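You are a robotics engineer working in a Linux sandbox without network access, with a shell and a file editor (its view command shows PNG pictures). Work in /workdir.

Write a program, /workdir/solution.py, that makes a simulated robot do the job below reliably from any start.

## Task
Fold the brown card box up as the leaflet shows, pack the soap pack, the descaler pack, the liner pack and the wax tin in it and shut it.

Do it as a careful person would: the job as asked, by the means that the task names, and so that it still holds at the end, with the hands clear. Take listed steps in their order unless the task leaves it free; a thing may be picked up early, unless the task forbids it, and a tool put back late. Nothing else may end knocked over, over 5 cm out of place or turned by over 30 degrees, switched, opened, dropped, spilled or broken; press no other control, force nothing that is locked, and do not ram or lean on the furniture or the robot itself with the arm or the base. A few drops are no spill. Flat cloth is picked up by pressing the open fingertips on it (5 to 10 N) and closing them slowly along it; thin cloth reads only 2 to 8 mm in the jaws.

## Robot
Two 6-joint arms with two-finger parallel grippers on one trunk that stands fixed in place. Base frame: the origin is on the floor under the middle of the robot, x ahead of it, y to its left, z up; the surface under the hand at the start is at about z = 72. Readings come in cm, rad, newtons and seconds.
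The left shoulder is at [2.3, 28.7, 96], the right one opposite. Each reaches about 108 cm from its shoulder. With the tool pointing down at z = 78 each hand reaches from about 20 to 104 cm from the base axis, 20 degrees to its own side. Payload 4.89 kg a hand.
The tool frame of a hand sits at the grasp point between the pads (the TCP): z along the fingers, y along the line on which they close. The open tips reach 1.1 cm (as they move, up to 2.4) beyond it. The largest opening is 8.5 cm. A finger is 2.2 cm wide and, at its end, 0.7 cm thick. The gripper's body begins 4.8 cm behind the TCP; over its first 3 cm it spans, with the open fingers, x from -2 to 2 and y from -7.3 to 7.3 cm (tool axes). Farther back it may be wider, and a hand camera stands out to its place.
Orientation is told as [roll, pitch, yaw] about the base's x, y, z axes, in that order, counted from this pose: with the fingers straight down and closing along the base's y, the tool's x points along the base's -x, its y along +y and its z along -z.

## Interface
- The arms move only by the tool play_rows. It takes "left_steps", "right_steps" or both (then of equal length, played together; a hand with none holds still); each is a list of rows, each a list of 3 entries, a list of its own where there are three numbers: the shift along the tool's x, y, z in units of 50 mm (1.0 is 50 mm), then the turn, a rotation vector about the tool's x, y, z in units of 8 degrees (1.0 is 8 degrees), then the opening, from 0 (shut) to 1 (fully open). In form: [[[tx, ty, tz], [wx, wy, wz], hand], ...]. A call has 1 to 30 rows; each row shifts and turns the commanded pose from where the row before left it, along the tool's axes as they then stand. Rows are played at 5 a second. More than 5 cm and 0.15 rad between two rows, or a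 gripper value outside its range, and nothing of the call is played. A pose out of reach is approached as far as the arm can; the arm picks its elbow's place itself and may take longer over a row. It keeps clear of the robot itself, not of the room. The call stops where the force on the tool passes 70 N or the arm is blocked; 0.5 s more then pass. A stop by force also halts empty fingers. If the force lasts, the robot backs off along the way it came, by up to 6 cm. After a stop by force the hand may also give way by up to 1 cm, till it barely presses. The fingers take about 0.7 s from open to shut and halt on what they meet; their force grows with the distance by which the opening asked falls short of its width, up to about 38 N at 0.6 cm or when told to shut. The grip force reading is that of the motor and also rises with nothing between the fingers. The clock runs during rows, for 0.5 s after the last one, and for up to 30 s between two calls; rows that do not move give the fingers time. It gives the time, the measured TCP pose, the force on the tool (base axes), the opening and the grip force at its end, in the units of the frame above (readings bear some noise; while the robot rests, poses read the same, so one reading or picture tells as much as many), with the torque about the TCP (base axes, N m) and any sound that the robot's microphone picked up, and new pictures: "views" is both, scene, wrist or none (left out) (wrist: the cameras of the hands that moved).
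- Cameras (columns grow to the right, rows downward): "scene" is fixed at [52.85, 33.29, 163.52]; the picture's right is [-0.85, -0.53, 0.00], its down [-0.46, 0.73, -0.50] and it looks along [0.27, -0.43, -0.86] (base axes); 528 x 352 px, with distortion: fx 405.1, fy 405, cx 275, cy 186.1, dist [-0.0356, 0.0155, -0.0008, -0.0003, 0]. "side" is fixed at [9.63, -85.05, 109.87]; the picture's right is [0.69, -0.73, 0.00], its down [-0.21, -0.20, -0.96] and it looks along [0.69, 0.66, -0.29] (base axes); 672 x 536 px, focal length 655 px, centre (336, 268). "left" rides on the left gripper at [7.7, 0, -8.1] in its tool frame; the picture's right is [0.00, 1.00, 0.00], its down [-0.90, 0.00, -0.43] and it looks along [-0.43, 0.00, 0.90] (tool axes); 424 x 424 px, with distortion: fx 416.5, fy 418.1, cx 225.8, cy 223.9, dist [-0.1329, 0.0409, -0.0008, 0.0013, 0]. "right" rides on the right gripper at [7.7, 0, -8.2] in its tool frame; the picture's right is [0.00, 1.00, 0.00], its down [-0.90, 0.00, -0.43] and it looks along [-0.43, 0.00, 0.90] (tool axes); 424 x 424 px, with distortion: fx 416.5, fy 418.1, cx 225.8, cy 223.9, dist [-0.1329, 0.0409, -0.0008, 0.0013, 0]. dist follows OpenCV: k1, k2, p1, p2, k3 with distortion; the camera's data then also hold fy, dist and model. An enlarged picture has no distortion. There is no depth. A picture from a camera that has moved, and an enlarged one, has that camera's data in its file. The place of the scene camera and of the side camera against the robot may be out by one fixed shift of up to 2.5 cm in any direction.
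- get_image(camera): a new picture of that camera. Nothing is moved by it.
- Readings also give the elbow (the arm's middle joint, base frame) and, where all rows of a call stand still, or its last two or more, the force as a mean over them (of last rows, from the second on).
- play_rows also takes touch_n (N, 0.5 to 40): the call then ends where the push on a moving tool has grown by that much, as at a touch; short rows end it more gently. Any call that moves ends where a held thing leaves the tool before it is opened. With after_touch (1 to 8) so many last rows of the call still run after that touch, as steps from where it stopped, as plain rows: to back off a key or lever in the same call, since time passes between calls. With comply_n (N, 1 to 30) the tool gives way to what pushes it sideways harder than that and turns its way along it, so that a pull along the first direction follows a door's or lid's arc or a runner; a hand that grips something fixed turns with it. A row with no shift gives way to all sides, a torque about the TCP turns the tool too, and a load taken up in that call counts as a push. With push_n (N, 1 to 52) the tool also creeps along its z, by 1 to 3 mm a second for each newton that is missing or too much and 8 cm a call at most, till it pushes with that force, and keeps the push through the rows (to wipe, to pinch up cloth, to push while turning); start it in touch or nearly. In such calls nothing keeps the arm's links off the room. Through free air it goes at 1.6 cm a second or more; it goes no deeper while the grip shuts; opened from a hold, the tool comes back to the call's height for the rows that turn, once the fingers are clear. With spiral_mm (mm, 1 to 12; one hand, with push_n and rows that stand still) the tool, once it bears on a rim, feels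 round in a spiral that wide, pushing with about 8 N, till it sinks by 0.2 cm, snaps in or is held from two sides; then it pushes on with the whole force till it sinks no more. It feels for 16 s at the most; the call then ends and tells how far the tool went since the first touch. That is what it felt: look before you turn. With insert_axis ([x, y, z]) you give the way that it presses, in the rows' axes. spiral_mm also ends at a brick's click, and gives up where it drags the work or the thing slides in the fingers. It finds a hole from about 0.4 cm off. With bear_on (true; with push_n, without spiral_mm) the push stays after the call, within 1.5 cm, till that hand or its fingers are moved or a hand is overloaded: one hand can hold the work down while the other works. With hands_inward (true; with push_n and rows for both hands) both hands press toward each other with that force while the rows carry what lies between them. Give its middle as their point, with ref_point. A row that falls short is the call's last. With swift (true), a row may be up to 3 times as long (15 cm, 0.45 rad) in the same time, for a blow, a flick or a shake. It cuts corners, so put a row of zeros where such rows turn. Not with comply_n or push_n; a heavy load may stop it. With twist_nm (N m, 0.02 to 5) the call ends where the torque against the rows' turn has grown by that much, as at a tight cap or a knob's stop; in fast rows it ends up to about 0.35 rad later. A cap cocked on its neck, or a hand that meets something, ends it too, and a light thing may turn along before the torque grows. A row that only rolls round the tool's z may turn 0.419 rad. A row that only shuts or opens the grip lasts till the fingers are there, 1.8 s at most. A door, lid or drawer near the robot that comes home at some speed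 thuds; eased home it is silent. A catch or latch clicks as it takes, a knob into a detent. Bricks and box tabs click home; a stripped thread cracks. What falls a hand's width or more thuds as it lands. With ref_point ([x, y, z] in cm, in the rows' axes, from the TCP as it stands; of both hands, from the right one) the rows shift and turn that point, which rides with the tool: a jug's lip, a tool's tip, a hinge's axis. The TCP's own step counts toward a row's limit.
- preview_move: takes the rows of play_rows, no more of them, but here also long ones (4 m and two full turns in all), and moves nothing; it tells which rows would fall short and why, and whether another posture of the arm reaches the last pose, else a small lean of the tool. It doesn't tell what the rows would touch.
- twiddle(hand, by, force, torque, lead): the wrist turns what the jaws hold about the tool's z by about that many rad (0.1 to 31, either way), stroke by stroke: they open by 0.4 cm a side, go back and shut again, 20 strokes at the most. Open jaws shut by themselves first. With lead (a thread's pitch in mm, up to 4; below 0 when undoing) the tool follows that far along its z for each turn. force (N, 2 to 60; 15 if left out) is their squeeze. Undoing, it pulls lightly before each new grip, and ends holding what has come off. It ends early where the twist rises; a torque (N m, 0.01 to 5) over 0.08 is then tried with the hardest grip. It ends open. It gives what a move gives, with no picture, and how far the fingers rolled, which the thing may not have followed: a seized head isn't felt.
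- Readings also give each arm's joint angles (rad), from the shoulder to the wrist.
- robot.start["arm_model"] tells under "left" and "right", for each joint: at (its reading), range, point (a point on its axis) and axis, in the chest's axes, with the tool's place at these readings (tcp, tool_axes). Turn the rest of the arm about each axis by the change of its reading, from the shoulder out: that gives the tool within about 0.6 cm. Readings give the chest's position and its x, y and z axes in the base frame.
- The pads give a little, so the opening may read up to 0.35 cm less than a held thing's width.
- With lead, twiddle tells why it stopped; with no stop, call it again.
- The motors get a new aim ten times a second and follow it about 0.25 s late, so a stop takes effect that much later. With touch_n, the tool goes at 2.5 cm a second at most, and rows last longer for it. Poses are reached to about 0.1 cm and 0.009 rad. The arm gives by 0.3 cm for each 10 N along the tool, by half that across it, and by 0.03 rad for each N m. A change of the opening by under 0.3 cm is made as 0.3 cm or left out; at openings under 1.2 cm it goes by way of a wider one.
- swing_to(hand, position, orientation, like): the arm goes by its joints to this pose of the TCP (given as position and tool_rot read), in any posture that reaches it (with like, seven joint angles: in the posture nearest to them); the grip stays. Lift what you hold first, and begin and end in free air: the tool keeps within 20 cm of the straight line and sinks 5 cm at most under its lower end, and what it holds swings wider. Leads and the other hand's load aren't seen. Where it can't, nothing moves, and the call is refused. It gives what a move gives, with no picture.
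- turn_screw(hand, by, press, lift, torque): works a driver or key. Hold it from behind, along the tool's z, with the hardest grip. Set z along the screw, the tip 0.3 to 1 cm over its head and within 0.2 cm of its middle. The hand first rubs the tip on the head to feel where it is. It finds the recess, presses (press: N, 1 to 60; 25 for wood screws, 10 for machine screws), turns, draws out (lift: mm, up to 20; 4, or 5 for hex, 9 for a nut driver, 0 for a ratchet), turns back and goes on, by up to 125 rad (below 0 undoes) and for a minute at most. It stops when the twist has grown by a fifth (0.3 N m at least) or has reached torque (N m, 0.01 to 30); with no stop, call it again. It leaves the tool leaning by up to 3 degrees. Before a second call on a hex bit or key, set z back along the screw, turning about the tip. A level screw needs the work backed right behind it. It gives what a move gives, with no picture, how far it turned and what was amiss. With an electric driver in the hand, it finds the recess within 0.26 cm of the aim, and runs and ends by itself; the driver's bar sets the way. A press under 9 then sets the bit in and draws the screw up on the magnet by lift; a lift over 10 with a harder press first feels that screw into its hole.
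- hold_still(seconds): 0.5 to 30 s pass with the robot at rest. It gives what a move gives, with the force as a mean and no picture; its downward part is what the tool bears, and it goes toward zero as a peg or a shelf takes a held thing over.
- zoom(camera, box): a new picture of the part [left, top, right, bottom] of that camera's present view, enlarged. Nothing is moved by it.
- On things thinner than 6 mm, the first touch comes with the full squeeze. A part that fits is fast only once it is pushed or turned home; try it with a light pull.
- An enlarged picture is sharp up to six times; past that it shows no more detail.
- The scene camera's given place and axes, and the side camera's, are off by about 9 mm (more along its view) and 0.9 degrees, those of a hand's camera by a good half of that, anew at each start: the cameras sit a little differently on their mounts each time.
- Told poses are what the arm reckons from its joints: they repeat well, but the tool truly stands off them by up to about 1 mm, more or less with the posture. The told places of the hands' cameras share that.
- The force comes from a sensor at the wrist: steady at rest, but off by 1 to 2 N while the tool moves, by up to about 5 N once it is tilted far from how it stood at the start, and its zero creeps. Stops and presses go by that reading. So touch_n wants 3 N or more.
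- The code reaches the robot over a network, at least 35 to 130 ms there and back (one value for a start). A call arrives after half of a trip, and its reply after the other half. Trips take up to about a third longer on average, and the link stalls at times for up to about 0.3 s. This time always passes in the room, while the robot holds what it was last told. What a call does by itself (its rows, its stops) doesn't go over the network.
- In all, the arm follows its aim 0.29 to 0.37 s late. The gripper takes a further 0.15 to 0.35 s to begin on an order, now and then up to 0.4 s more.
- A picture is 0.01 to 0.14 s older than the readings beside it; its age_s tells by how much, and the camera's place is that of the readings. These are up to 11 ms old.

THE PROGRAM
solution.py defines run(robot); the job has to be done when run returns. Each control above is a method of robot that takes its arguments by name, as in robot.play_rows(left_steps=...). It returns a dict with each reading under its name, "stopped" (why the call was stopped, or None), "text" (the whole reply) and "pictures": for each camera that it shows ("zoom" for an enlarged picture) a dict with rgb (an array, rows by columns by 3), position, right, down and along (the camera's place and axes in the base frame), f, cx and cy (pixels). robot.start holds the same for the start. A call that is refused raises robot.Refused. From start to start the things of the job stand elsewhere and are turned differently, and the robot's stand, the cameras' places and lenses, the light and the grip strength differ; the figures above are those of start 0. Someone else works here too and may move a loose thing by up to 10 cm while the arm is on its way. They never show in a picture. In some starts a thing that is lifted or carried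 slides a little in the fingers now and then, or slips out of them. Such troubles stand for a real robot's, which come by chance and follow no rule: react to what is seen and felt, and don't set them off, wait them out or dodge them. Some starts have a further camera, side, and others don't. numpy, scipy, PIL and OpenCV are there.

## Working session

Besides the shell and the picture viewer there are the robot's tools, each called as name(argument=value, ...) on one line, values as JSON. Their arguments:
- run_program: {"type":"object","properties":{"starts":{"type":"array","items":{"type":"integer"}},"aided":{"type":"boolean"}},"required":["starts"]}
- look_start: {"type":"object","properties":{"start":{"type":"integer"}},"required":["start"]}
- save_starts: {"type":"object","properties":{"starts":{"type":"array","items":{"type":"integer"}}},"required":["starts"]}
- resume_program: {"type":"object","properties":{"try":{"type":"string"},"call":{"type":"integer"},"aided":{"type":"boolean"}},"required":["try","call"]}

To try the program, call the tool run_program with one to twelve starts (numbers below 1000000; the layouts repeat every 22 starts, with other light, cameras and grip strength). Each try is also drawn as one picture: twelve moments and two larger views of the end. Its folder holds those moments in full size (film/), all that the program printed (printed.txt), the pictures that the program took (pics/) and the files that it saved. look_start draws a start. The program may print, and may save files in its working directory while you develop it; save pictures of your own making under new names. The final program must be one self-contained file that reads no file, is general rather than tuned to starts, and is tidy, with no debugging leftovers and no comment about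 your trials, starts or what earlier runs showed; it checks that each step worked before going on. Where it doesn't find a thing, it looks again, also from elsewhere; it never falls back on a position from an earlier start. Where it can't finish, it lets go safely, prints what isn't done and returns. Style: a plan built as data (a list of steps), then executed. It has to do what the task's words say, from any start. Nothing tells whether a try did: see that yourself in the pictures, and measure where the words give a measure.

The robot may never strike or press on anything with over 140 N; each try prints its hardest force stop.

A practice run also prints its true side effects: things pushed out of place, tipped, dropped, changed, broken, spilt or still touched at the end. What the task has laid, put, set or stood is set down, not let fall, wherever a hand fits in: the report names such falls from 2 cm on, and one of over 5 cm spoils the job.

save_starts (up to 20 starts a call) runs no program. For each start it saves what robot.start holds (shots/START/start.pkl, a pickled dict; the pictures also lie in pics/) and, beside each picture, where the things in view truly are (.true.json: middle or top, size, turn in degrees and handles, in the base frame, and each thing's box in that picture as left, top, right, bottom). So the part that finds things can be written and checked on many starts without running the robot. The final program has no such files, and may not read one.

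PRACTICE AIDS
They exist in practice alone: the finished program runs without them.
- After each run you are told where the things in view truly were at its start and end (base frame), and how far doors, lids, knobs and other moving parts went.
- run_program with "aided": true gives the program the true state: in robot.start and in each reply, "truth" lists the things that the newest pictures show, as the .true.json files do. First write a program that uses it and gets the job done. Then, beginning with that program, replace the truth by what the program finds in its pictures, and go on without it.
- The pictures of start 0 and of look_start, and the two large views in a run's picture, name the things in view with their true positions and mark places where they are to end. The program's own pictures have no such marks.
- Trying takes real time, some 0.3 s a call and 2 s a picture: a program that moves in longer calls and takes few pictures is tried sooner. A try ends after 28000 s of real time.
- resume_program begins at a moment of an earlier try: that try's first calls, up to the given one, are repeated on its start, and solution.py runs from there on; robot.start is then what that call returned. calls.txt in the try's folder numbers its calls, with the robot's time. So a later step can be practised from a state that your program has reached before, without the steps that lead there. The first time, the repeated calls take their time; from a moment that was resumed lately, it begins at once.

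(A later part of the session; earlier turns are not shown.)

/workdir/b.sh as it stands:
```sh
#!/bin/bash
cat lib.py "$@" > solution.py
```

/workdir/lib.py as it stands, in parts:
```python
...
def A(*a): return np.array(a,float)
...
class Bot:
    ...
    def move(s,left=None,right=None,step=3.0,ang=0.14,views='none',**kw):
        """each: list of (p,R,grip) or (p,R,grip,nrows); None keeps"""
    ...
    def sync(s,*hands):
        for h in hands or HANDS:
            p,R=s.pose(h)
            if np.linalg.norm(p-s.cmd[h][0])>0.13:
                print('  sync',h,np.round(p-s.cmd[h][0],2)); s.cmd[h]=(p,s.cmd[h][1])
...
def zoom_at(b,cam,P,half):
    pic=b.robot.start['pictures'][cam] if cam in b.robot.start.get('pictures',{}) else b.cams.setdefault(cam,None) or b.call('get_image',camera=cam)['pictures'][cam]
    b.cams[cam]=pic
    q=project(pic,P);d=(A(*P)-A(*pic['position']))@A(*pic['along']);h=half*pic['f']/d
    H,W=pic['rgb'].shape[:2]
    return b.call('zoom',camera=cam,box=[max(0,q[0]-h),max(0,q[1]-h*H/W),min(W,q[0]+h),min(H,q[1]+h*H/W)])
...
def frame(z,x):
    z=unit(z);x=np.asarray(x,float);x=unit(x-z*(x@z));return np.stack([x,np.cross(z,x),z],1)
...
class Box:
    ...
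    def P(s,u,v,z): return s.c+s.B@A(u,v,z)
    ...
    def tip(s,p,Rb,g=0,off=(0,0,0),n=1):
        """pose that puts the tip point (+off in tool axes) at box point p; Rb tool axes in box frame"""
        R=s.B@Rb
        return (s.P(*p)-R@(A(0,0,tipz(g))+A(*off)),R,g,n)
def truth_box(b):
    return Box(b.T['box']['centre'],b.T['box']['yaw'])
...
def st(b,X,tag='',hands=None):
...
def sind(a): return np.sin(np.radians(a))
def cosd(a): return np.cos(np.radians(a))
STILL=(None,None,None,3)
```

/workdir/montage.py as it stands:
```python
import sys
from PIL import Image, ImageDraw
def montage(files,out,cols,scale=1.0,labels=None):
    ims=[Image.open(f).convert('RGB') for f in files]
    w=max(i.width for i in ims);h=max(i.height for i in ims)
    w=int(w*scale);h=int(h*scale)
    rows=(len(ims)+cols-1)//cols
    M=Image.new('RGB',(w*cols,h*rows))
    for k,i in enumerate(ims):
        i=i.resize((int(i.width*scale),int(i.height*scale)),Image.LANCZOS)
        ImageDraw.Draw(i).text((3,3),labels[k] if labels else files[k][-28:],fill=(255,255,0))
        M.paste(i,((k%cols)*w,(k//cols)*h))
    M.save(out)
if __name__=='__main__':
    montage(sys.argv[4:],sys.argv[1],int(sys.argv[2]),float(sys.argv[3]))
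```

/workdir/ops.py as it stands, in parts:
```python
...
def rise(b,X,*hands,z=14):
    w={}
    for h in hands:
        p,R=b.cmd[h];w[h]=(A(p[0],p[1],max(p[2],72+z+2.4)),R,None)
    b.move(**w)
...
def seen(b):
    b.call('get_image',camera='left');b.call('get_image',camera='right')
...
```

resume_program(try="020_start5", call=22, aided=true)

```text
start 5: the program ran to its end; ended at 221 s after 85 calls; force stops 0; side effects: none; picture: runs/026_start5/film.png
truly, at the start (base frame, cm): brown card box middle [74.7, -9.5, 72.1], turned 164.0 degrees; soap pack middle [77.5, 20.5, 73.0], turned -8.0 degrees; brown card box inside top [74.7, -9.6, 72.3], turned 164.0 degrees; descaler pack middle [76.7, 40.3, 72.9], turned 112.0 degrees; liner pack middle [92.8, 26.4, 73.0], turned -61.0 degrees; wax tin middle [63.1, 17.7, 72.9], turned -90.0 degrees; brown card box right side middle [64.0, -6.5, 72.1], turned to 0.0 degrees (shut 90.0, open 0.0); brown card box right back ear middle [61.1, -16.9, 72.1], turned to 0.0 degrees (shut 90.0, open 0.0); brown card box right front ear middle [67.0, 4.1, 72.1], turned to -0.0 degrees (shut 90.0, open 0.0); lift rod middle [73.5, 54.7, 82.8], turned -90.0 degrees; brown card box back wall middle [71.8, -20.0, 72.1], turned to -0.0 degrees (shut 90.0, open 0.0); brown card box right lid wing middle [59.2, -27.5, 72.1], turned to 0.0 degrees (shut 90.0, open 0.0); yellow tray middle [54.6, 57.0, 73.4], turned -90.0 degrees; brown card box front wall middle [77.7, 1.0, 72.1], turned to -0.0 degrees (shut 90.0, open 0.0); brown card box wall top middle [78.4, 3.7, 72.1], turned to -0.0 degrees (shut 90.0, open 0.0); brown card box lid middle [69.0, -29.9, 72.1], turned to 0.0 degrees (shut 90.0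, open 0.0)
truly, at the end (base frame, cm): brown card box middle [60.6, -10.0, 72.2], turned -179.0 degrees; soap pack middle [77.5, 20.5, 73.0], turned -8.0 degrees; brown card box inside top [60.6, -10.2, 72.3], turned -179.0 degrees; descaler pack middle [76.7, 40.3, 72.9], turned 112.0 degrees; liner pack middle [92.8, 26.4, 73.0], turned -61.0 degrees; wax tin middle [63.1, 17.7, 72.9], turned -90.0 degrees; brown card box inner wall middle [60.5, -0.6, 77.5], turned to 80.2 degrees (shut 90.0, open 0.0); brown card box wall top middle [60.5, 1.6, 76.3], turned to 28.3 degrees (shut 90.0, open 0.0); brown card box front wall middle [60.5, -0.1, 74.1], turned to 50.4 degrees (shut 90.0, open 0.0); brown card box right front ear middle [54.5, -1.7, 74.9], turned to 82.7 degrees (shut 90.0, open 0.0); brown card box left front ear middle [66.6, -1.5, 74.9], turned to 81.8 degrees (shut 90.0, open 0.0); brown card box right back ear middle [54.5, -18.9, 74.8], turned to 74.7 degrees (shut 90.0, open 0.0); brown card box left back ear middle [67.0, -18.8, 74.9], turned to 74.2 degrees (shut 90.0, open 0.0); brown card box right side middle [51.7, -10.1, 74.6], turned to 84.4 degrees (shut 90.0, open 0.0); brown card box left side middle [69.5, -9.9, 74.6], turned to 83.3 degrees (shut 90.0, open 0.0); brown card box back wall middle [60.7, -20.9, 72.2], turned to 0.0 degrees (shut 90.0, open 0.0)
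truly, parts that move: brown card box right side turns from 90 (shut) to 0 (open) degrees: 0 at the start, 0 to 158.6 on the way, 84.4 at the end; brown card box right back ear turns from 90 (shut) to 0 (open) degrees: 0 at the start, -69.2 to 142.7 on the way, 74.7 at the end; brown card box right front ear turns from 90 (shut) to 0 (open) degrees: -0 at the start, -69.3 to 142.8 on the way, 82.7 at the end; brown card box back wall turns from 90 (shut) to 0 (open) degrees: -0 at the start, -0.2 to 0.1 on the way, 0 at the end; brown card box right lid wing turns from 90 (shut) to 0 (open) degrees: 0 at the start, 0 to 0 on the way, 0 at the end; brown card box front wall turns from 90 (shut) to 0 (open) degrees: -0 at the start, -0.1 to 91 on the way, 50.4 at the end; brown card box wall top turns from 90 (shut) to 0 (open) degrees: -0 at the start, -0 to 57.3 on the way, 28.3 at the end; brown card box lid turns from 90 (shut) to 0 (open) degrees: 0 at the start, -0.1 to 0.1 on the way, -0 at the end
2.2] F[-1  0  0] g=0.0 rbe=143 rs=82 [0.  0.1 0.1] -180.0 0
[30] rel |r [ 5.6 11.2 12. ] F[ 0  0 -1] g=0.0 rbe=75 [0.  0.1 0.1] -180.0 0
  sync right [ 0.04  0.04 -0.19]
[32] ear |r [-5.   5.5  2.3] F[1 0 0] g=0.0 lbe=142 ls=82 [0.  0.1 0.1] -180.0 0
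[33] rel |r [-5.7 11.3 12.1] F[ 0  0 -1] g=0.0 lbe=74 [0.  0.1 0.1] -180.0 0
[41] ear |l [ 5.1 -5.5  2.3] F[-1 -1  0] g=0.0 rfe=143 [0.  0.  0.1] -180.0 0
[42] rel |l [  5.7 -11.3  12. ] F[0 0 0] g=0.0 rfe=75 rs=80 [0.  0.  0.1] -180.0 0
[44] ear |l [-5.  -5.4  2.2] F[0 0 0] g=0.0 lfe=142 [0.  0.  0.1] -180.0 0
[45] rel |l [ -5.7 -11.3  12.1] F[0 0 0] g=0.0 lfe=74 ls=80 [0.  0.  0.1] -180.0 0
[55] up |l [ -0.1 -18.7   1.6] F[  0 -22   5] g=0.0 iw=10 wt=9 [-0.2  0.1  0.1] -180.0 0
[56] up |l [ -0.1 -17.9   3.1] F[  1 -20  11] g=0.0 iw=27 wt=14 [-0.2  0.1  0.1] -180.0 0
[57] up |l [ -0.1 -16.    4.4] F[  2 -10  16] g=0.0 iw=64 wt=5 [-0.2  0.1  0.1] -180.0 0
[58] rel |l [ -0.  -19.9   1. ] F[0 0 0] g=0.0 iw=29 wt=1 [-0.2  0.1  0.1] -180.0 0
[59] 90 |l [ -0.  -14.6   3.2] F[ 0 -4  1] g=0.0 fw=10 iw=79 [-0.2  0.1  0.1] -180.0 0
[60] 135 |l [ -0.1 -11.9   2.8] F[ 0 -4  2] g=0.0 fw=8 iw=126 lfe=75 wt=11 [-0.3  0.1  0.1] -180.0 0
[61] 180 |l [ -0.1 -11.1   1.7] F[ 0 -3  2] g=0.0 fw=2 iw=149 lfe=80 rfe=80 wt=10 [-0.3  0.1  0.1] -180.0 0
[64] rel |l [ -0.  -17.2   8.9] F[0 0 0] g=0.0 fw=3 iw=79 lfe=74 rfe=75 wt=1 [-0.3  0.1  0.1] -180.0 0
[67] touch |l [ -0.  -10.1   2.8] F[-1 -5 -3] g=8.53 fw=7 [-0.3  0.1  0.1] -179.0 0
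[68] lift 10 |l [ -0.  -10.    3.4] F[-1 -6 -3] g=8.55 fw=12 [-0.3  0.1  0.1] -179.0 0
[69] lift 20 |l [-0.  -9.8  4. ] F[-1 -5 -4] g=8.53 fw=18 [-0.3  0.1  0.1] -179.0 0
[70] lift 35 |l [-0.  -9.4  5. ] F[-1 -4 -4] g=8.53 fw=28 [-0.3  0.1  0.1] -179.0 0
[71] up |l [-0.  -5.9  6.6] F[-2 -5 -3] g=8.53 fw=88 iw=78 lfe=92 ls=76 rfe=89 rs=77 [-0.3  0.1  0.1] -179.0 0
[73] shut to 5.3 |l [-0.  -6.9  5. ] F[-1 -4  0] g=4.56 fw=91 iw=76 lfe=95 rfe=92 [-0.3  0.2  0.1] -179.0 0
[74] psi 30 |l [-0.1 -6.6  4.6] F[ 6 -4 26] g=3.88 iw=94 ls=80 rs=79 wt=4 [-0.3  0.2  0.1] -179.0 0
9.1
[76] psi 60 |l [-0.1 -7.   3.7] F[ 4 -1 24] g=2.8 fw=90 iw=113 lfe=90 ls=83 rfe=90 rs=83 wt=16 [-0.4  0.2  0.1] -179.0 0
14.8
[78] psi 90 |l [-0.1 -7.6  2.6] F[ 1  5 12] g=1.6 iw=122 ls=87 rs=87 wt=40 [-0.4  0.1  0.1] -179.0 0
20.1
[80] pinch |l [-0.1 -7.9  2.4] F[-2  2  7] g=0.92 ls=88 rs=88 wt=57 [-0.4  0.1  0.1] -179.0 0
[81] rel |l [ 0.  -8.1 12.2] F[0 0 0] g=4.0 fw=50 iw=80 lfe=82 ls=83 rfe=83 rs=84 wt=28 [-0.4  0.1  0.1] -179.0 0
```

```bash
cd /workdir; d=$(ls -d runs/* | tail -1); head -22 $d/printed.txt;  python3 montage.py v/a.png 3 0.8 $(ls $d/pics/*zoom.png | tail -6)
```

```text
[6] over |r [ 5.2 -0.   1.6] F[ 3  1 12] g=0.0 rbe=-69 rfe=-69 rs=159 [-0.1 -0.   0.1] 180.0 0
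[7] rel |r [12.6  0.  12. ] F[ 0  0 -1] g=0.0 rbe=-32 rfe=-32 rs=84 [-0.1 -0.   0.1] 180.0 0
[16] up |r [-13.6  -3.    1.9] F[-19  -2   2] g=0.0 ls=24 [-0.1  0.1  0.1] 180.0 0
[17] up |r [-12.7  -3.1   3.4] F[-14   0   6] g=0.0 ls=44 [-0.1  0.1  0.1] 180.0 0
[18] up |r [-11.   -3.1   4.5] F[-8  0  9] g=0.0 ls=69 [-0.1  0.1  0.1] 180.0 0
[19] rel |r [-14.9  -3.1   0.9] F[0 0 0] g=0.0 ls=32 [-0.1  0.1  0.1] 180.0 0
[21] over |r [-5.3 -3.1  1.7] F[-1  1 12] g=0.0 lbe=-71 lfe=-71 ls=159 [-0.1  0.1  0.1] -180.0 0
[22] rel |r [-12.7  -3.1  11.9] F[0 0 0] g=0.0 lbe=-33 lfe=-33 ls=83 [-0.1  0.1  0.1] -180.0 0
[29] ear |r [5.1 5.5 2.2] F[-1  0  0] g=0.0 rbe=143 rs=82 [0.  0.1 0.1] -180.0 0
[30] rel |r [ 5.6 11.2 12. ] F[ 0  0 -1] g=0.0 rbe=75 [0.  0.1 0.1] -180.0 0
  sync right [ 0.04  0.04 -0.19]
[32] ear |r [-5.   5.5  2.3] F[1 0 0] g=0.0 lbe=142 ls=82 [0.  0.1 0.1] -180.0 0
[33] rel |r [-5.7 11.3 12.1] F[ 0  0 -1] g=0.0 lbe=74 [0.  0.1 0.1] -180.0 0
[41] ear |l [ 5.1 -5.5  2.3] F[-1 -1  0] g=0.0 rfe=143 [0.  0.  0.1] -180.0 0
[42] rel |l [  5.7 -11.3  12. ] F[0 0 0] g=0.0 rfe=75 rs=80 [0.  0.  0.1] -180.0 0
[44] ear |l [-5.  -5.4  2.2] F[0 0 0] g=0.0 lfe=142 [0.  0.  0.1] -180.0 0
[45] rel |l [ -5.7 -11.3  12.1] F[0 0 0] g=0.0 lfe=74 ls=80 [0.  0.  0.1] -180.0 0
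[55] up |l [ -0.1 -18.7   1.6] F[  0 -22   5] g=0.0 iw=10 wt=9 [-0.2  0.1  0.1] -180.0 0
[56] up |l [ -0.1 -17.9   3.1] F[  1 -20  11] g=0.0 iw=27 wt=14 [-0.2  0.1  0.1] -180.0 0
[57] up |l [ -0.1 -16.    4.4] F[  2 -10  16] g=0.0 iw=64 wt=5 [-0.2  0.1  0.1] -180.0 0
[58] rel |l [ -0.  -19.9   1. ] F[0 0 0] g=0.0 iw=29 wt=1 [-0.2  0.1  0.1] -180.0 0
[59] 90 |l [ -0.  -14.6   3.2] F[ 0 -4  1] g=0.0 fw=10 iw=79 [-0.2  0.1  0.1] -180.0 0
```

View /workdir/v/a.png

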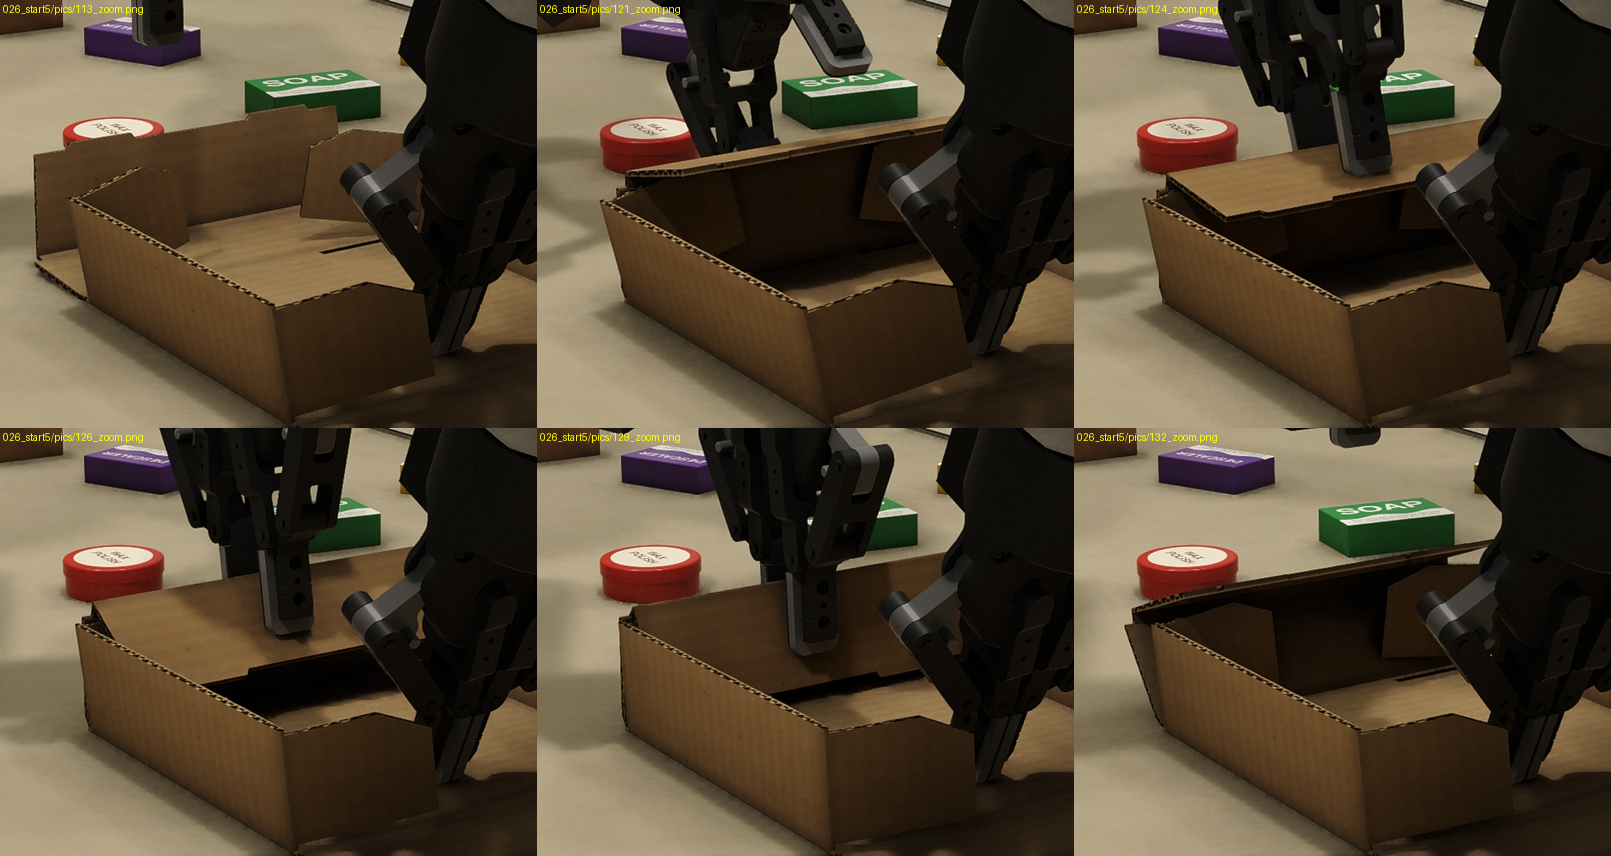

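```bash
cd /workdir
cat > e1.py <<'E'
def run(robot):
    b=Bot(robot);seen(b);X=truth_box(b);b.watch=['left'];b.grip['left']=0;b.grip['right']=0
    p,R=b.cmd['left']
    for k in range(1,7):
        b.move(left=[(p-A(0,0,.5*k),R,0,3),STILL],views='wrist');st(b,X,f'down {k}')
    zoom_at(b,'side',X.P(0,-8,4),12)
    b.move(left=[(p-A(0,0,1.2),R,.4,5),(p+A(0,0,10),R,.4)],views='wrist');st(b,X,'rel')
    zoom_at(b,'side',X.P(0,-8,4),12)
E
./b.sh ops.py e1.py; sed -n 100,104p runs/026_start5/calls.txt
```

```text
100 212.0 s play_rows
101 212.2 s zoom
102 214.1 s play_rows
103 218.3 s play_rows
104 218.4 s zoom
```

resume_program(try="026_start5", call=102, aided=true)

```text
start 5: the program ran to its end; ended at 229 s after 12 calls; force stops 0; side effects: refill box is still touched; picture: runs/027_start5/film.png
truly, at the start (base frame, cm): brown card box middle [74.7, -9.5, 72.1], turned 164.0 degrees; soap pack middle [77.5, 20.5, 73.0], turned -8.0 degrees; brown card box inside top [74.7, -9.6, 72.3], turned 164.0 degrees; descaler pack middle [76.7, 40.3, 72.9], turned 112.0 degrees; liner pack middle [92.8, 26.4, 73.0], turned -61.0 degrees; wax tin middle [63.1, 17.7, 72.9], turned -90.0 degrees; brown card box right side middle [64.0, -6.5, 72.1], turned to 0.0 degrees (shut 90.0, open 0.0); brown card box right back ear middle [61.1, -16.9, 72.1], turned to 0.0 degrees (shut 90.0, open 0.0); brown card box right front ear middle [67.0, 4.1, 72.1], turned to -0.0 degrees (shut 90.0, open 0.0); lift rod middle [73.5, 54.7, 82.8], turned -90.0 degrees; brown card box back wall middle [71.8, -20.0, 72.1], turned to -0.0 degrees (shut 90.0, open 0.0); brown card box right lid wing middle [59.2, -27.5, 72.1], turned to 0.0 degrees (shut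 90.0, open 0.0); yellow tray middle [54.6, 57.0, 73.4], turned -90.0 degrees; brown card box front wall middle [77.7, 1.0, 72.1], turned to -0.0 degrees (shut 90.0, open 0.0); brown card box wall top middle [78.4, 3.7, 72.1], turned to -0.0 degrees (shut 90.0, open 0.0); brown card box lid middle [69.0, -29.9, 72.1], turned to 0.0 degrees (shut 90.0, open 0.0)
truly, at the end (base frame, cm): brown card box middle [60.8, -10.1, 72.1], turned -179.0 degrees; soap pack middle [77.5, 20.5, 73.0], turned -8.0 degrees; brown card box inside top [60.8, -10.2, 72.3], turned -179.0 degrees; descaler pack middle [76.7, 40.3, 72.9], turned 112.0 degrees; liner pack middle [92.8, 26.4, 73.0], turned -61.0 degrees; wax tin middle [63.1, 17.7, 72.9], turned -90.0 degrees; brown card box back wall middle [60.9, -20.9, 72.2], turned to 0.0 degrees (shut 90.0, open 0.0); brown card box right back ear middle [54.6, -18.9, 74.8], turned to 74.7 degrees (shut 90.0, open 0.0); brown card box left back ear middle [67.2, -18.8, 74.9], turned to 74.2 degrees (shut 90.0, open 0.0); brown card box inner wall middle [60.7, -0.8, 77.3], turned to 80.2 degrees (shut 90.0, open 0.0); brown card box wall top middle [60.7, 1.5, 76.3], turned to 33.0 degrees (shut 90.0, open 0.0); brown card box right side middle [51.9, -10.1, 74.6], turned to 84.5 degrees (shut 90.0, open 0.0); brown card box left side middle [69.7, -10.0, 74.6], turned to 83.4 degrees (shut 90.0, open 0.0); brown card box front wall middle [60.7, -0.1, 74.1], turned to 50.6 degrees (shut 90.0, open 0.0); brown card box right front ear middle [54.7, -1.7, 74.9], turned to 82.8 degrees (shut 90.0, open 0.0); brown card box left front ear middle [66.7, -1.5, 74.9], turned to 81.9 degrees (shut 90.0, open 0.0)
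truly, parts that move: brown card box right side turns from 90 (shut) to 0 (open) degrees: 0 at the start, 0 to 158.6 on the way, 84.5 at the end; brown card box right back ear turns from 90 (shut) to 0 (open) degrees: 0 at the start, -69.2 to 142.7 on the way, 74.7 at the end; brown card box right front ear turns from 90 (shut) to 0 (open) degrees: -0 at the start, -69.3 to 142.8 on the way, 82.8 at the end; brown card box back wall turns from 90 (shut) to 0 (open) degrees: -0 at the start, -0.2 to 0.1 on the way, 0 at the end; brown card box right lid wing turns from 90 (shut) to 0 (open) degrees: 0 at the start, 0 to 0 on the way, 0 at the end; brown card box front wall turns from 90 (shut) to 0 (open) degrees: -0 at the start, -0.1 to 91 on the way, 50.6 at the end; brown card box wall top turns from 90 (shut) to 0 (open) degrees: -0 at the start, -0 to 62.5 on the way, 33 at the end; brown card box lid turns from 90 (shut) to 0 (open) degrees: 0 at the start, -0.1 to 0.1 on the way, -0 at the end
[3] down 1 |l [ 0.2 -8.   2.4] F[ 1  0 18] g=0.92 fw=90 iw=121 lbe=74 lfe=90 ls=88 rbe=75 rfe=90 rs=88 wt=59 [0.  0.  0.1] -179.0 0
[4] down 2 |l [ 0.2 -8.   2.3] F[ 4 -3 29] g=0.92  [0.  0.  0.1] -179.0 0
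[5] down 3 |l [ 0.1 -8.   2.2] F[ 7 -5 38] g=0.92  [0.  0.  0.1] -179.0 0
[6] down 4 |l [ 0.  -8.   1.8] F[ 5 -6 38] g=0.92  [0.  0.  0.1] -179.0 0
[7] down 5 |l [-0.  -8.   1.2] F[ 4 -6 38] g=0.92  [0.  0.  0.1] -179.0 0
[8] down 6 |l [-0.1 -8.   0.7] F[ 2 -5 39] g=0.92 wt=62 [0.  0.1 0.1] -179.0 0
[11] rel |l [ 0.2 -8.1 12. ] F[0 0 0] g=3.4 fw=51 iw=80 lfe=82 ls=83 rfe=83 rs=84 wt=33 [0.  0.1 0.1] -179.0 0
```

```bash
cd /workdir
cat > e1.py <<'E'
def run(robot):
    b=Bot(robot);seen(b);X=truth_box(b);b.watch=['left'];b.grip['left']=0;b.grip['right']=0
    G=lambda u,z,t,gap,n=1:(*X.tip((u,-8.1,z),frame([sind(t),0,-cosd(t)],[1,0,0]),0)[:2],gap/8.5,n)
    b.move(left=[G(0,2.2,0,1.5,5),G(2,2.2,25,1.5),G(4,2,45,1.5),STILL],step=.6,views='wrist');st(b,X,'tilted')
    for z in (1.6,1.2,.8,.4,0):
        b.move(left=[G(4,z,45,1.5,2),STILL],views='wrist');st(b,X,f'z {z}')
    zoom_at(b,'side',X.P(0,-8,4),12)
    b.move(left=[G(4,1,45,1.5,2),G(4,1,45,0,6)],views='wrist');st(b,X,'pinch')
    b.move(left=[G(4,2,45,3,5),G(4,10,45,3)],views='wrist');st(b,X,'rel')
    zoom_at(b,'side',X.P(0,-8,4),12)
E
./b.sh ops.py e1.py
```

```text
(no output)
```

resume_program(try="026_start5", call=102, aided=true)

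```text
start 5: the program ran to its end; ended at 234 s after 13 calls; force stops 0; side effects: refill box is still touched; picture: runs/028_start5/film.png
truly, at the start (base frame, cm): brown card box middle [74.7, -9.5, 72.1], turned 164.0 degrees; soap pack middle [77.5, 20.5, 73.0], turned -8.0 degrees; brown card box inside top [74.7, -9.6, 72.3], turned 164.0 degrees; descaler pack middle [76.7, 40.3, 72.9], turned 112.0 degrees; liner pack middle [92.8, 26.4, 73.0], turned -61.0 degrees; wax tin middle [63.1, 17.7, 72.9], turned -90.0 degrees; brown card box right side middle [64.0, -6.5, 72.1], turned to 0.0 degrees (shut 90.0, open 0.0); brown card box right back ear middle [61.1, -16.9, 72.1], turned to 0.0 degrees (shut 90.0, open 0.0); brown card box right front ear middle [67.0, 4.1, 72.1], turned to -0.0 degrees (shut 90.0, open 0.0); lift rod middle [73.5, 54.7, 82.8], turned -90.0 degrees; brown card box back wall middle [71.8, -20.0, 72.1], turned to -0.0 degrees (shut 90.0, open 0.0); brown card box right lid wing middle [59.2, -27.5, 72.1], turned to 0.0 degrees (shut 90.0, open 0.0); yellow tray middle [54.6, 57.0, 73.4], turned -90.0 degrees; brown card box front wall middle [77.7, 1.0, 72.1], turned to -0.0 degrees (shut 90.0, open 0.0); brown card box wall top middle [78.4, 3.7, 72.1], turned to -0.0 degrees (shut 90.0, open 0.0); brown card box lid middle [69.0, -29.9, 72.1], turned to 0.0 degrees (shut 90.0, open 0.0)
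truly, at the end (base frame, cm): brown card box middle [60.8, -10.0, 72.1], turned -179.0 degrees; soap pack middle [77.5, 20.5, 73.0], turned -8.0 degrees; descaler pack middle [76.7, 40.3, 72.9], turned 112.0 degrees; liner pack middle [92.8, 26.4, 73.0], turned -61.0 degrees; wax tin middle [63.1, 17.7, 72.9], turned -90.0 degrees; brown card box back wall middle [60.9, -20.9, 72.2], turned to 0.0 degrees (shut 90.0, open 0.0); brown card box inner wall middle [60.7, -0.7, 77.3], turned to 80.2 degrees (shut 90.0, open 0.0); brown card box right back ear middle [54.6, -18.9, 74.8], turned to 74.7 degrees (shut 90.0, open 0.0); brown card box left back ear middle [67.2, -18.8, 74.9], turned to 74.2 degrees (shut 90.0, open 0.0); brown card box wall top middle [60.7, 1.5, 76.3], turned to 32.4 degrees (shut 90.0, open 0.0); brown card box right front ear middle [54.7, -1.6, 74.9], turned to 82.8 degrees (shut 90.0, open 0.0); brown card box front wall middle [60.7, 0.0, 74.1], turned to 50.6 degrees (shut 90.0, open 0.0); brown card box right side middle [51.9, -10.1, 74.6], turned to 84.5 degrees (shut 90.0, open 0.0); brown card box left side middle [69.7, -9.9, 74.6], turned to 83.4 degrees (shut 90.0, open 0.0); brown card box left front ear middle [66.7, -1.5, 74.9], turned to 81.9 degrees (shut 90.0, open 0.0); brown card box lid middle [61.0, -31.2, 72.2], turned to -0.0 degrees (shut 90.0, open 0.0)
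truly, parts that move: brown card box right side turns from 90 (shut) to 0 (open) degrees: 0 at the start, 0 to 88.1 on the way, 84.5 at the end; brown card box right back ear turns from 90 (shut) to 0 (open) degrees: 0 at the start, 0 to 74.7 on the way, 74.7 at the end; brown card box right front ear turns from 90 (shut) to 0 (open) degrees: -0 at the start, -0 to 90 on the way, 82.8 at the end; brown card box back wall turns from 90 (shut) to 0 (open) degrees: -0 at the start, -0 to -0 on the way, 0 at the end; brown card box right lid wing turns from 90 (shut) to 0 (open) degrees: 0 at the start, 0 to 0 on the way, 0 at the end; brown card box front wall turns from 90 (shut) to 0 (open) degrees: -0 at the start, -0 to 90.6 on the way, 50.6 at the end; brown card box wall top turns from 90 (shut) to 0 (open) degrees: -0 at the start, -0 to 63.1 on the way, 32.4 at the end; brown card box lid turns from 90 (shut) to 0 (open) degrees: 0 at the start, 0 to 0 on the way, -0 at the end
[3] tilted |l [ 4.  -8.1  1.8] F[-5  1  0] g=1.55 fw=90 iw=122 lbe=74 ls=88 rbe=75 rfe=90 rs=88 wt=53 [0.  0.  0.1] -179.0 0
[4] z 1.6 |l [ 3.9 -8.1  1.6] F[-3  0  5] g=1.53 wt=54 [0.  0.  0.1] -179.0 0
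[5] z 1.2 |l [ 3.8 -8.1  1.3] F[ 0 -1  9] g=1.53 wt=55 [0.  0.  0.1] -179.0 0
[6] z 0.8 |l [ 3.8 -8.1  1.1] F[ 0 -2 16] g=1.53 iw=119 wt=57 [0.  0.  0.1] -179.0 0
[7] z 0.4 |l [ 3.8 -8.1  1.1] F[ 2 -2 26] g=1.48 iw=117 wt=59 [0.  0.  0.1] -179.0 0
[8] z 0 |l [ 3.8 -8.   1. ] F[ 4 -3 34] g=1.48 iw=115 wt=61 [0.  0.  0.1] -179.0 0
[11] pinch |l [ 3.8 -8.1  1.1] F[-2  0 13] g=0.92 iw=117 lfe=90 wt=63 [0.  0.  0.1] -179.0 0
[12] rel |l [ 3.9 -8.3  9.8] F[-3 -2 -2] g=3.04 fw=51 iw=80 lfe=82 ls=83 rfe=83 rs=84 wt=32 [0.  0.  0.1] -179.0 0
```

```bash
cd /workdir; d=$(ls -d runs/* | tail -1); python3 montage.py v/a.png 2 1 $(ls $d/pics/*zoom.png | tail -2)
```

```text
(no output)
```

View /workdir/v/a.png

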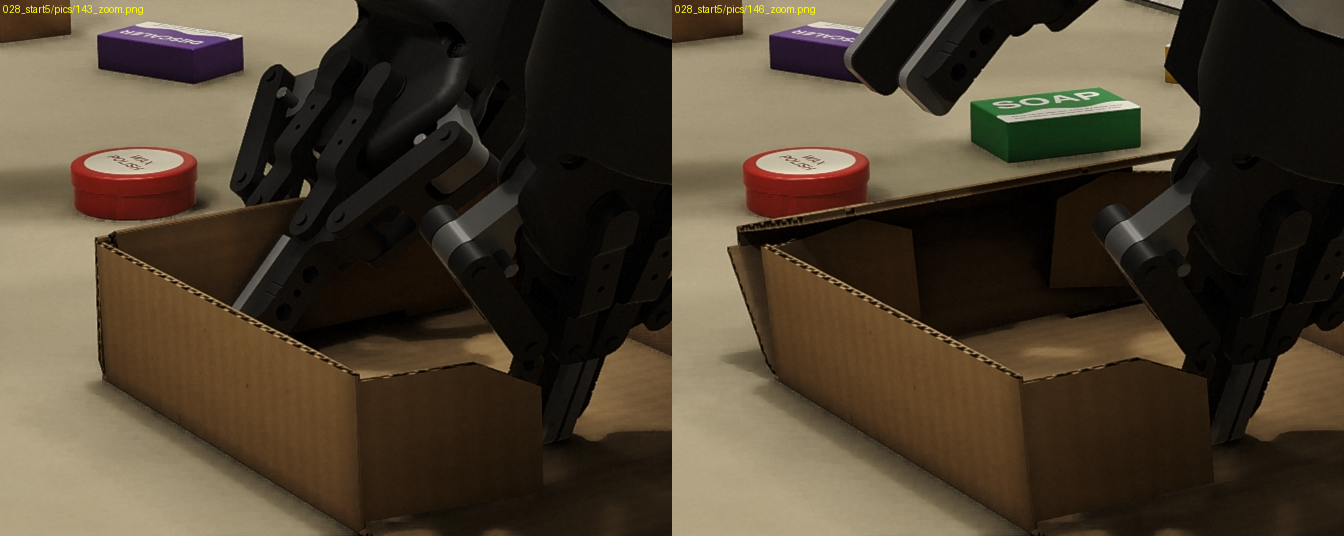

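```bash
cd /workdir; cat > e1.py <<'E'
def run(robot):
    b=Bot(robot);seen(b);X=truth_box(b);b.watch=['left','right'];b.grip['left']=0;b.grip['right']=0
    G=lambda u,z,t,gap,n=1:(*X.tip((u,-8.1,z),frame([sind(t),0,-cosd(t)],[1,0,0]),0)[:2],gap/8.5,n)
    b.move(left=[G(0,2.2,0,1.4,5),G(3,1.8,-20,1.4),STILL],step=.6,views='wrist');st(b,X,'tilted')
    rise(b,X,'right',z=8)
    R=frame([sind(20),0,-cosd(20)],[0,1,0])
    Q=lambda z,v=-7.9,n=1:X.tip((-4,v,z+.65*sind(20)),R,0,n=n)
    b.move(right=[Q(9,2),Q(8),Q(6.2),STILL]);b.sync('right')
    for z in (5.2,4.8,4.4,4,3.6,3.2):
        b.move(right=[Q(z,n=2),STILL],views='wrist');st(b,X,f'z {z}')
    zoom_at(b,'side',X.P(0,-8,4),12)
    b.move(left=[G(3,1.8,-20,0,6)],views='wrist');st(b,X,'pinch')
    b.move(right=[Q(9),Q(12,5)],views='wrist');st(b,X,'up')
    b.move(left=[G(3,1.8,-20,3,5),G(3,12,-20,3)],views='wrist');st(b,X,'rel')
    zoom_at(b,'side',X.P(0,-8,4),12)
E
./b.sh ops.py e1.py
```

```text
(no output)
```

resume_program(try="026_start5", call=102, aided=true)

```text
start 5: the program ran to its end; ended at 243 s after 17 calls; force stops 0; side effects: refill box front is still touched; refill box inner is still touched; picture: runs/029_start5/film.png
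truly, at the start (base frame, cm): brown card box middle [74.7, -9.5, 72.1], turned 164.0 degrees; soap pack middle [77.5, 20.5, 73.0], turned -8.0 degrees; brown card box inside top [74.7, -9.6, 72.3], turned 164.0 degrees; descaler pack middle [76.7, 40.3, 72.9], turned 112.0 degrees; liner pack middle [92.8, 26.4, 73.0], turned -61.0 degrees; wax tin middle [63.1, 17.7, 72.9], turned -90.0 degrees; brown card box right side middle [64.0, -6.5, 72.1], turned to 0.0 degrees (shut 90.0, open 0.0); brown card box right back ear middle [61.1, -16.9, 72.1], turned to 0.0 degrees (shut 90.0, open 0.0); brown card box right front ear middle [67.0, 4.1, 72.1], turned to -0.0 degrees (shut 90.0, open 0.0); lift rod middle [73.5, 54.7, 82.8], turned -90.0 degrees; brown card box back wall middle [71.8, -20.0, 72.1], turned to -0.0 degrees (shut 90.0, open 0.0); brown card box right lid wing middle [59.2, -27.5, 72.1], turned to 0.0 degrees (shut 90.0, open 0.0); yellow tray middle [54.6, 57.0, 73.4], turned -90.0 degrees; brown card box front wall middle [77.7, 1.0, 72.1], turned to -0.0 degrees (shut 90.0, open 0.0); brown card box wall top middle [78.4, 3.7, 72.1], turned to -0.0 degrees (shut 90.0, open 0.0); brown card box lid middle [69.0, -29.9, 72.1], turned to 0.0 degrees (shut 90.0, open 0.0)
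truly, at the end (base frame, cm): brown card box middle [60.7, -8.3, 78.5], turned -178.0 degrees; soap pack middle [77.5, 20.5, 73.0], turned -8.0 degrees; brown card box inside top [60.7, -8.5, 78.7], turned -178.0 degrees; descaler pack middle [76.7, 40.3, 72.9], turned 112.0 degrees; liner pack middle [92.8, 26.4, 73.0], turned -61.0 degrees; wax tin middle [63.1, 17.7, 72.9], turned -90.0 degrees; brown card box right front ear middle [55.3, -1.0, 83.6], turned to 89.2 degrees (shut 90.0, open 0.0); brown card box wall top middle [61.5, -0.9, 85.2], turned to 46.4 degrees (shut 90.0, open 0.0); brown card box inner wall middle [61.3, -2.6, 83.5], turned to 92.0 degrees (shut 90.0, open 0.0); brown card box front wall middle [61.1, -0.3, 82.7], turned to 85.5 degrees (shut 90.0, open 0.0); brown card box left back ear middle [67.0, -17.3, 78.3], turned to 74.0 degrees (shut 90.0, open 0.0); brown card box right side middle [52.4, -9.0, 82.3], turned to 88.0 degrees (shut 90.0, open 0.0); brown card box left side middle [69.7, -8.5, 79.6], turned to 88.0 degrees (shut 90.0, open 0.0); brown card box left front ear middle [66.8, -0.7, 81.7], turned to 89.2 degrees (shut 90.0, open 0.0); brown card box back wall middle [60.6, -19.0, 76.4], turned to 1.6 degrees (shut 90.0, open 0.0); brown card box right back ear middle [55.0, -17.6, 80.2], turned to 74.5 degrees (shut 90.0, open 0.0)
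truly, parts that move: brown card box right side turns from 90 (shut) to 0 (open) degrees: 0 at the start, 0 to 88.3 on the way, 88 at the end; brown card box right back ear turns from 90 (shut) to 0 (open) degrees: 0 at the start, 0 to 74.7 on the way, 74.5 at the end; brown card box right front ear turns from 90 (shut) to 0 (open) degrees: -0 at the start, -0 to 90 on the way, 89.2 at the end; brown card box back wall turns from 90 (shut) to 0 (open) degrees: -0 at the start, -1.5 to 1.6 on the way, 1.6 at the end; brown card box right lid wing turns from 90 (shut) to 0 (open) degrees: 0 at the start, 0 to 0 on the way, 0 at the end; brown card box front wall turns from 90 (shut) to 0 (open) degrees: -0 at the start, -0 to 90.6 on the way, 85.5 at the end; brown card box wall top turns from 90 (shut) to 0 (open) degrees: -0 at the start, -0 to 72.6 on the way, 46.4 at the end; brown card box lid turns from 90 (shut) to 0 (open) degrees: 0 at the start, -0.5 to 0 on the way, -0.5 at the end
[3] tilted |l [ 3.  -8.   1.5] F[-2  3  2] g=1.44 |r [0.1 5.  0.7] F[ 3  1 43] g=0.0 fw=90 iw=122 lbe=74 ls=88 rbe=75 rfe=90 rs=88 wt=53 [0.  0.  0.1] -179.0 0
  sync right [-0.25  0.08 -0.92]
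[6] z 5.2 |l [ 3.  -8.2  1.5] F[-3 -2  0] g=1.48 |r [-3.8 -7.9  5.5] F[11  7 27] g=0.0 bw=-2 iw=114 lfe=90 wt=58 [-0.  -0.3  0.3] -180.0 1
[7] z 4.8 |l [ 3.  -8.2  1.5] F[-2 -3  1] g=1.48 |r [-3.8 -7.9  5.3] F[10  7 33] g=0.0 iw=102 wt=72 [-0.1 -0.4  0.3] -179.0 1
[8] z 4.4 |l [ 3.  -8.2  1.5] F[-3 -3  1] g=1.48 |r [-3.9 -7.9  5.3] F[12  7 41] g=0.0  [-0.1 -0.4  0.3] -179.0 1
[9] z 4 |l [ 3.  -8.2  1.5] F[-2 -3  1] g=1.44 |r [-4.  -7.9  5.3] F[12  7 50] g=0.0  [-0.2 -0.4  0.2] -179.0 0
[10] z 3.6 |l [ 3.  -8.2  1.5] F[-3 -3  1] g=1.48 |r [-4.  -8.   5.3] F[14  8 59] g=0.0  [-0.3 -0.4  0.2] -179.0 0
[11] z 3.2 |l [ 3.  -8.3  1.5] F[-3 -3  1] g=1.48 |r [-4.1 -8.   5.3] F[13  9 67] g=0.0  [-0.4 -0.4  0.2] -179.0 0
[14] pinch |l [ 3.  -8.3  1.5] F[-2 -4  1] g=1.44 |r [-4.1 -8.   5.3] F[12  9 67] g=0.0  [-0.4 -0.5  0.2] -179.0 0
[15] up |l [ 3.  -8.2  1.5] F[ 0 -2  4] g=0.97 |r [-4.   4.9 11.3] F[0 0 1] g=0.0 iw=111 wt=69 [-0.4 -0.1  0.2] -179.0 0
[16] rel |l [ 3.1 -8.2 11.8] F[0 0 1] g=3.04 |r [-4.   4.9 11.3] F[0 0 1] g=0.0 bw=2 fw=86 iw=92 wt=46 [ 0.1 -1.7  6.5] -178.0 15
```

```bash
cd /workdir; d=$(ls -d runs/* | tail -1); python3 montage.py v/a.png 2 1 $(ls $d/pics/*zoom.png | tail -2)
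```

```text
(no output)
```

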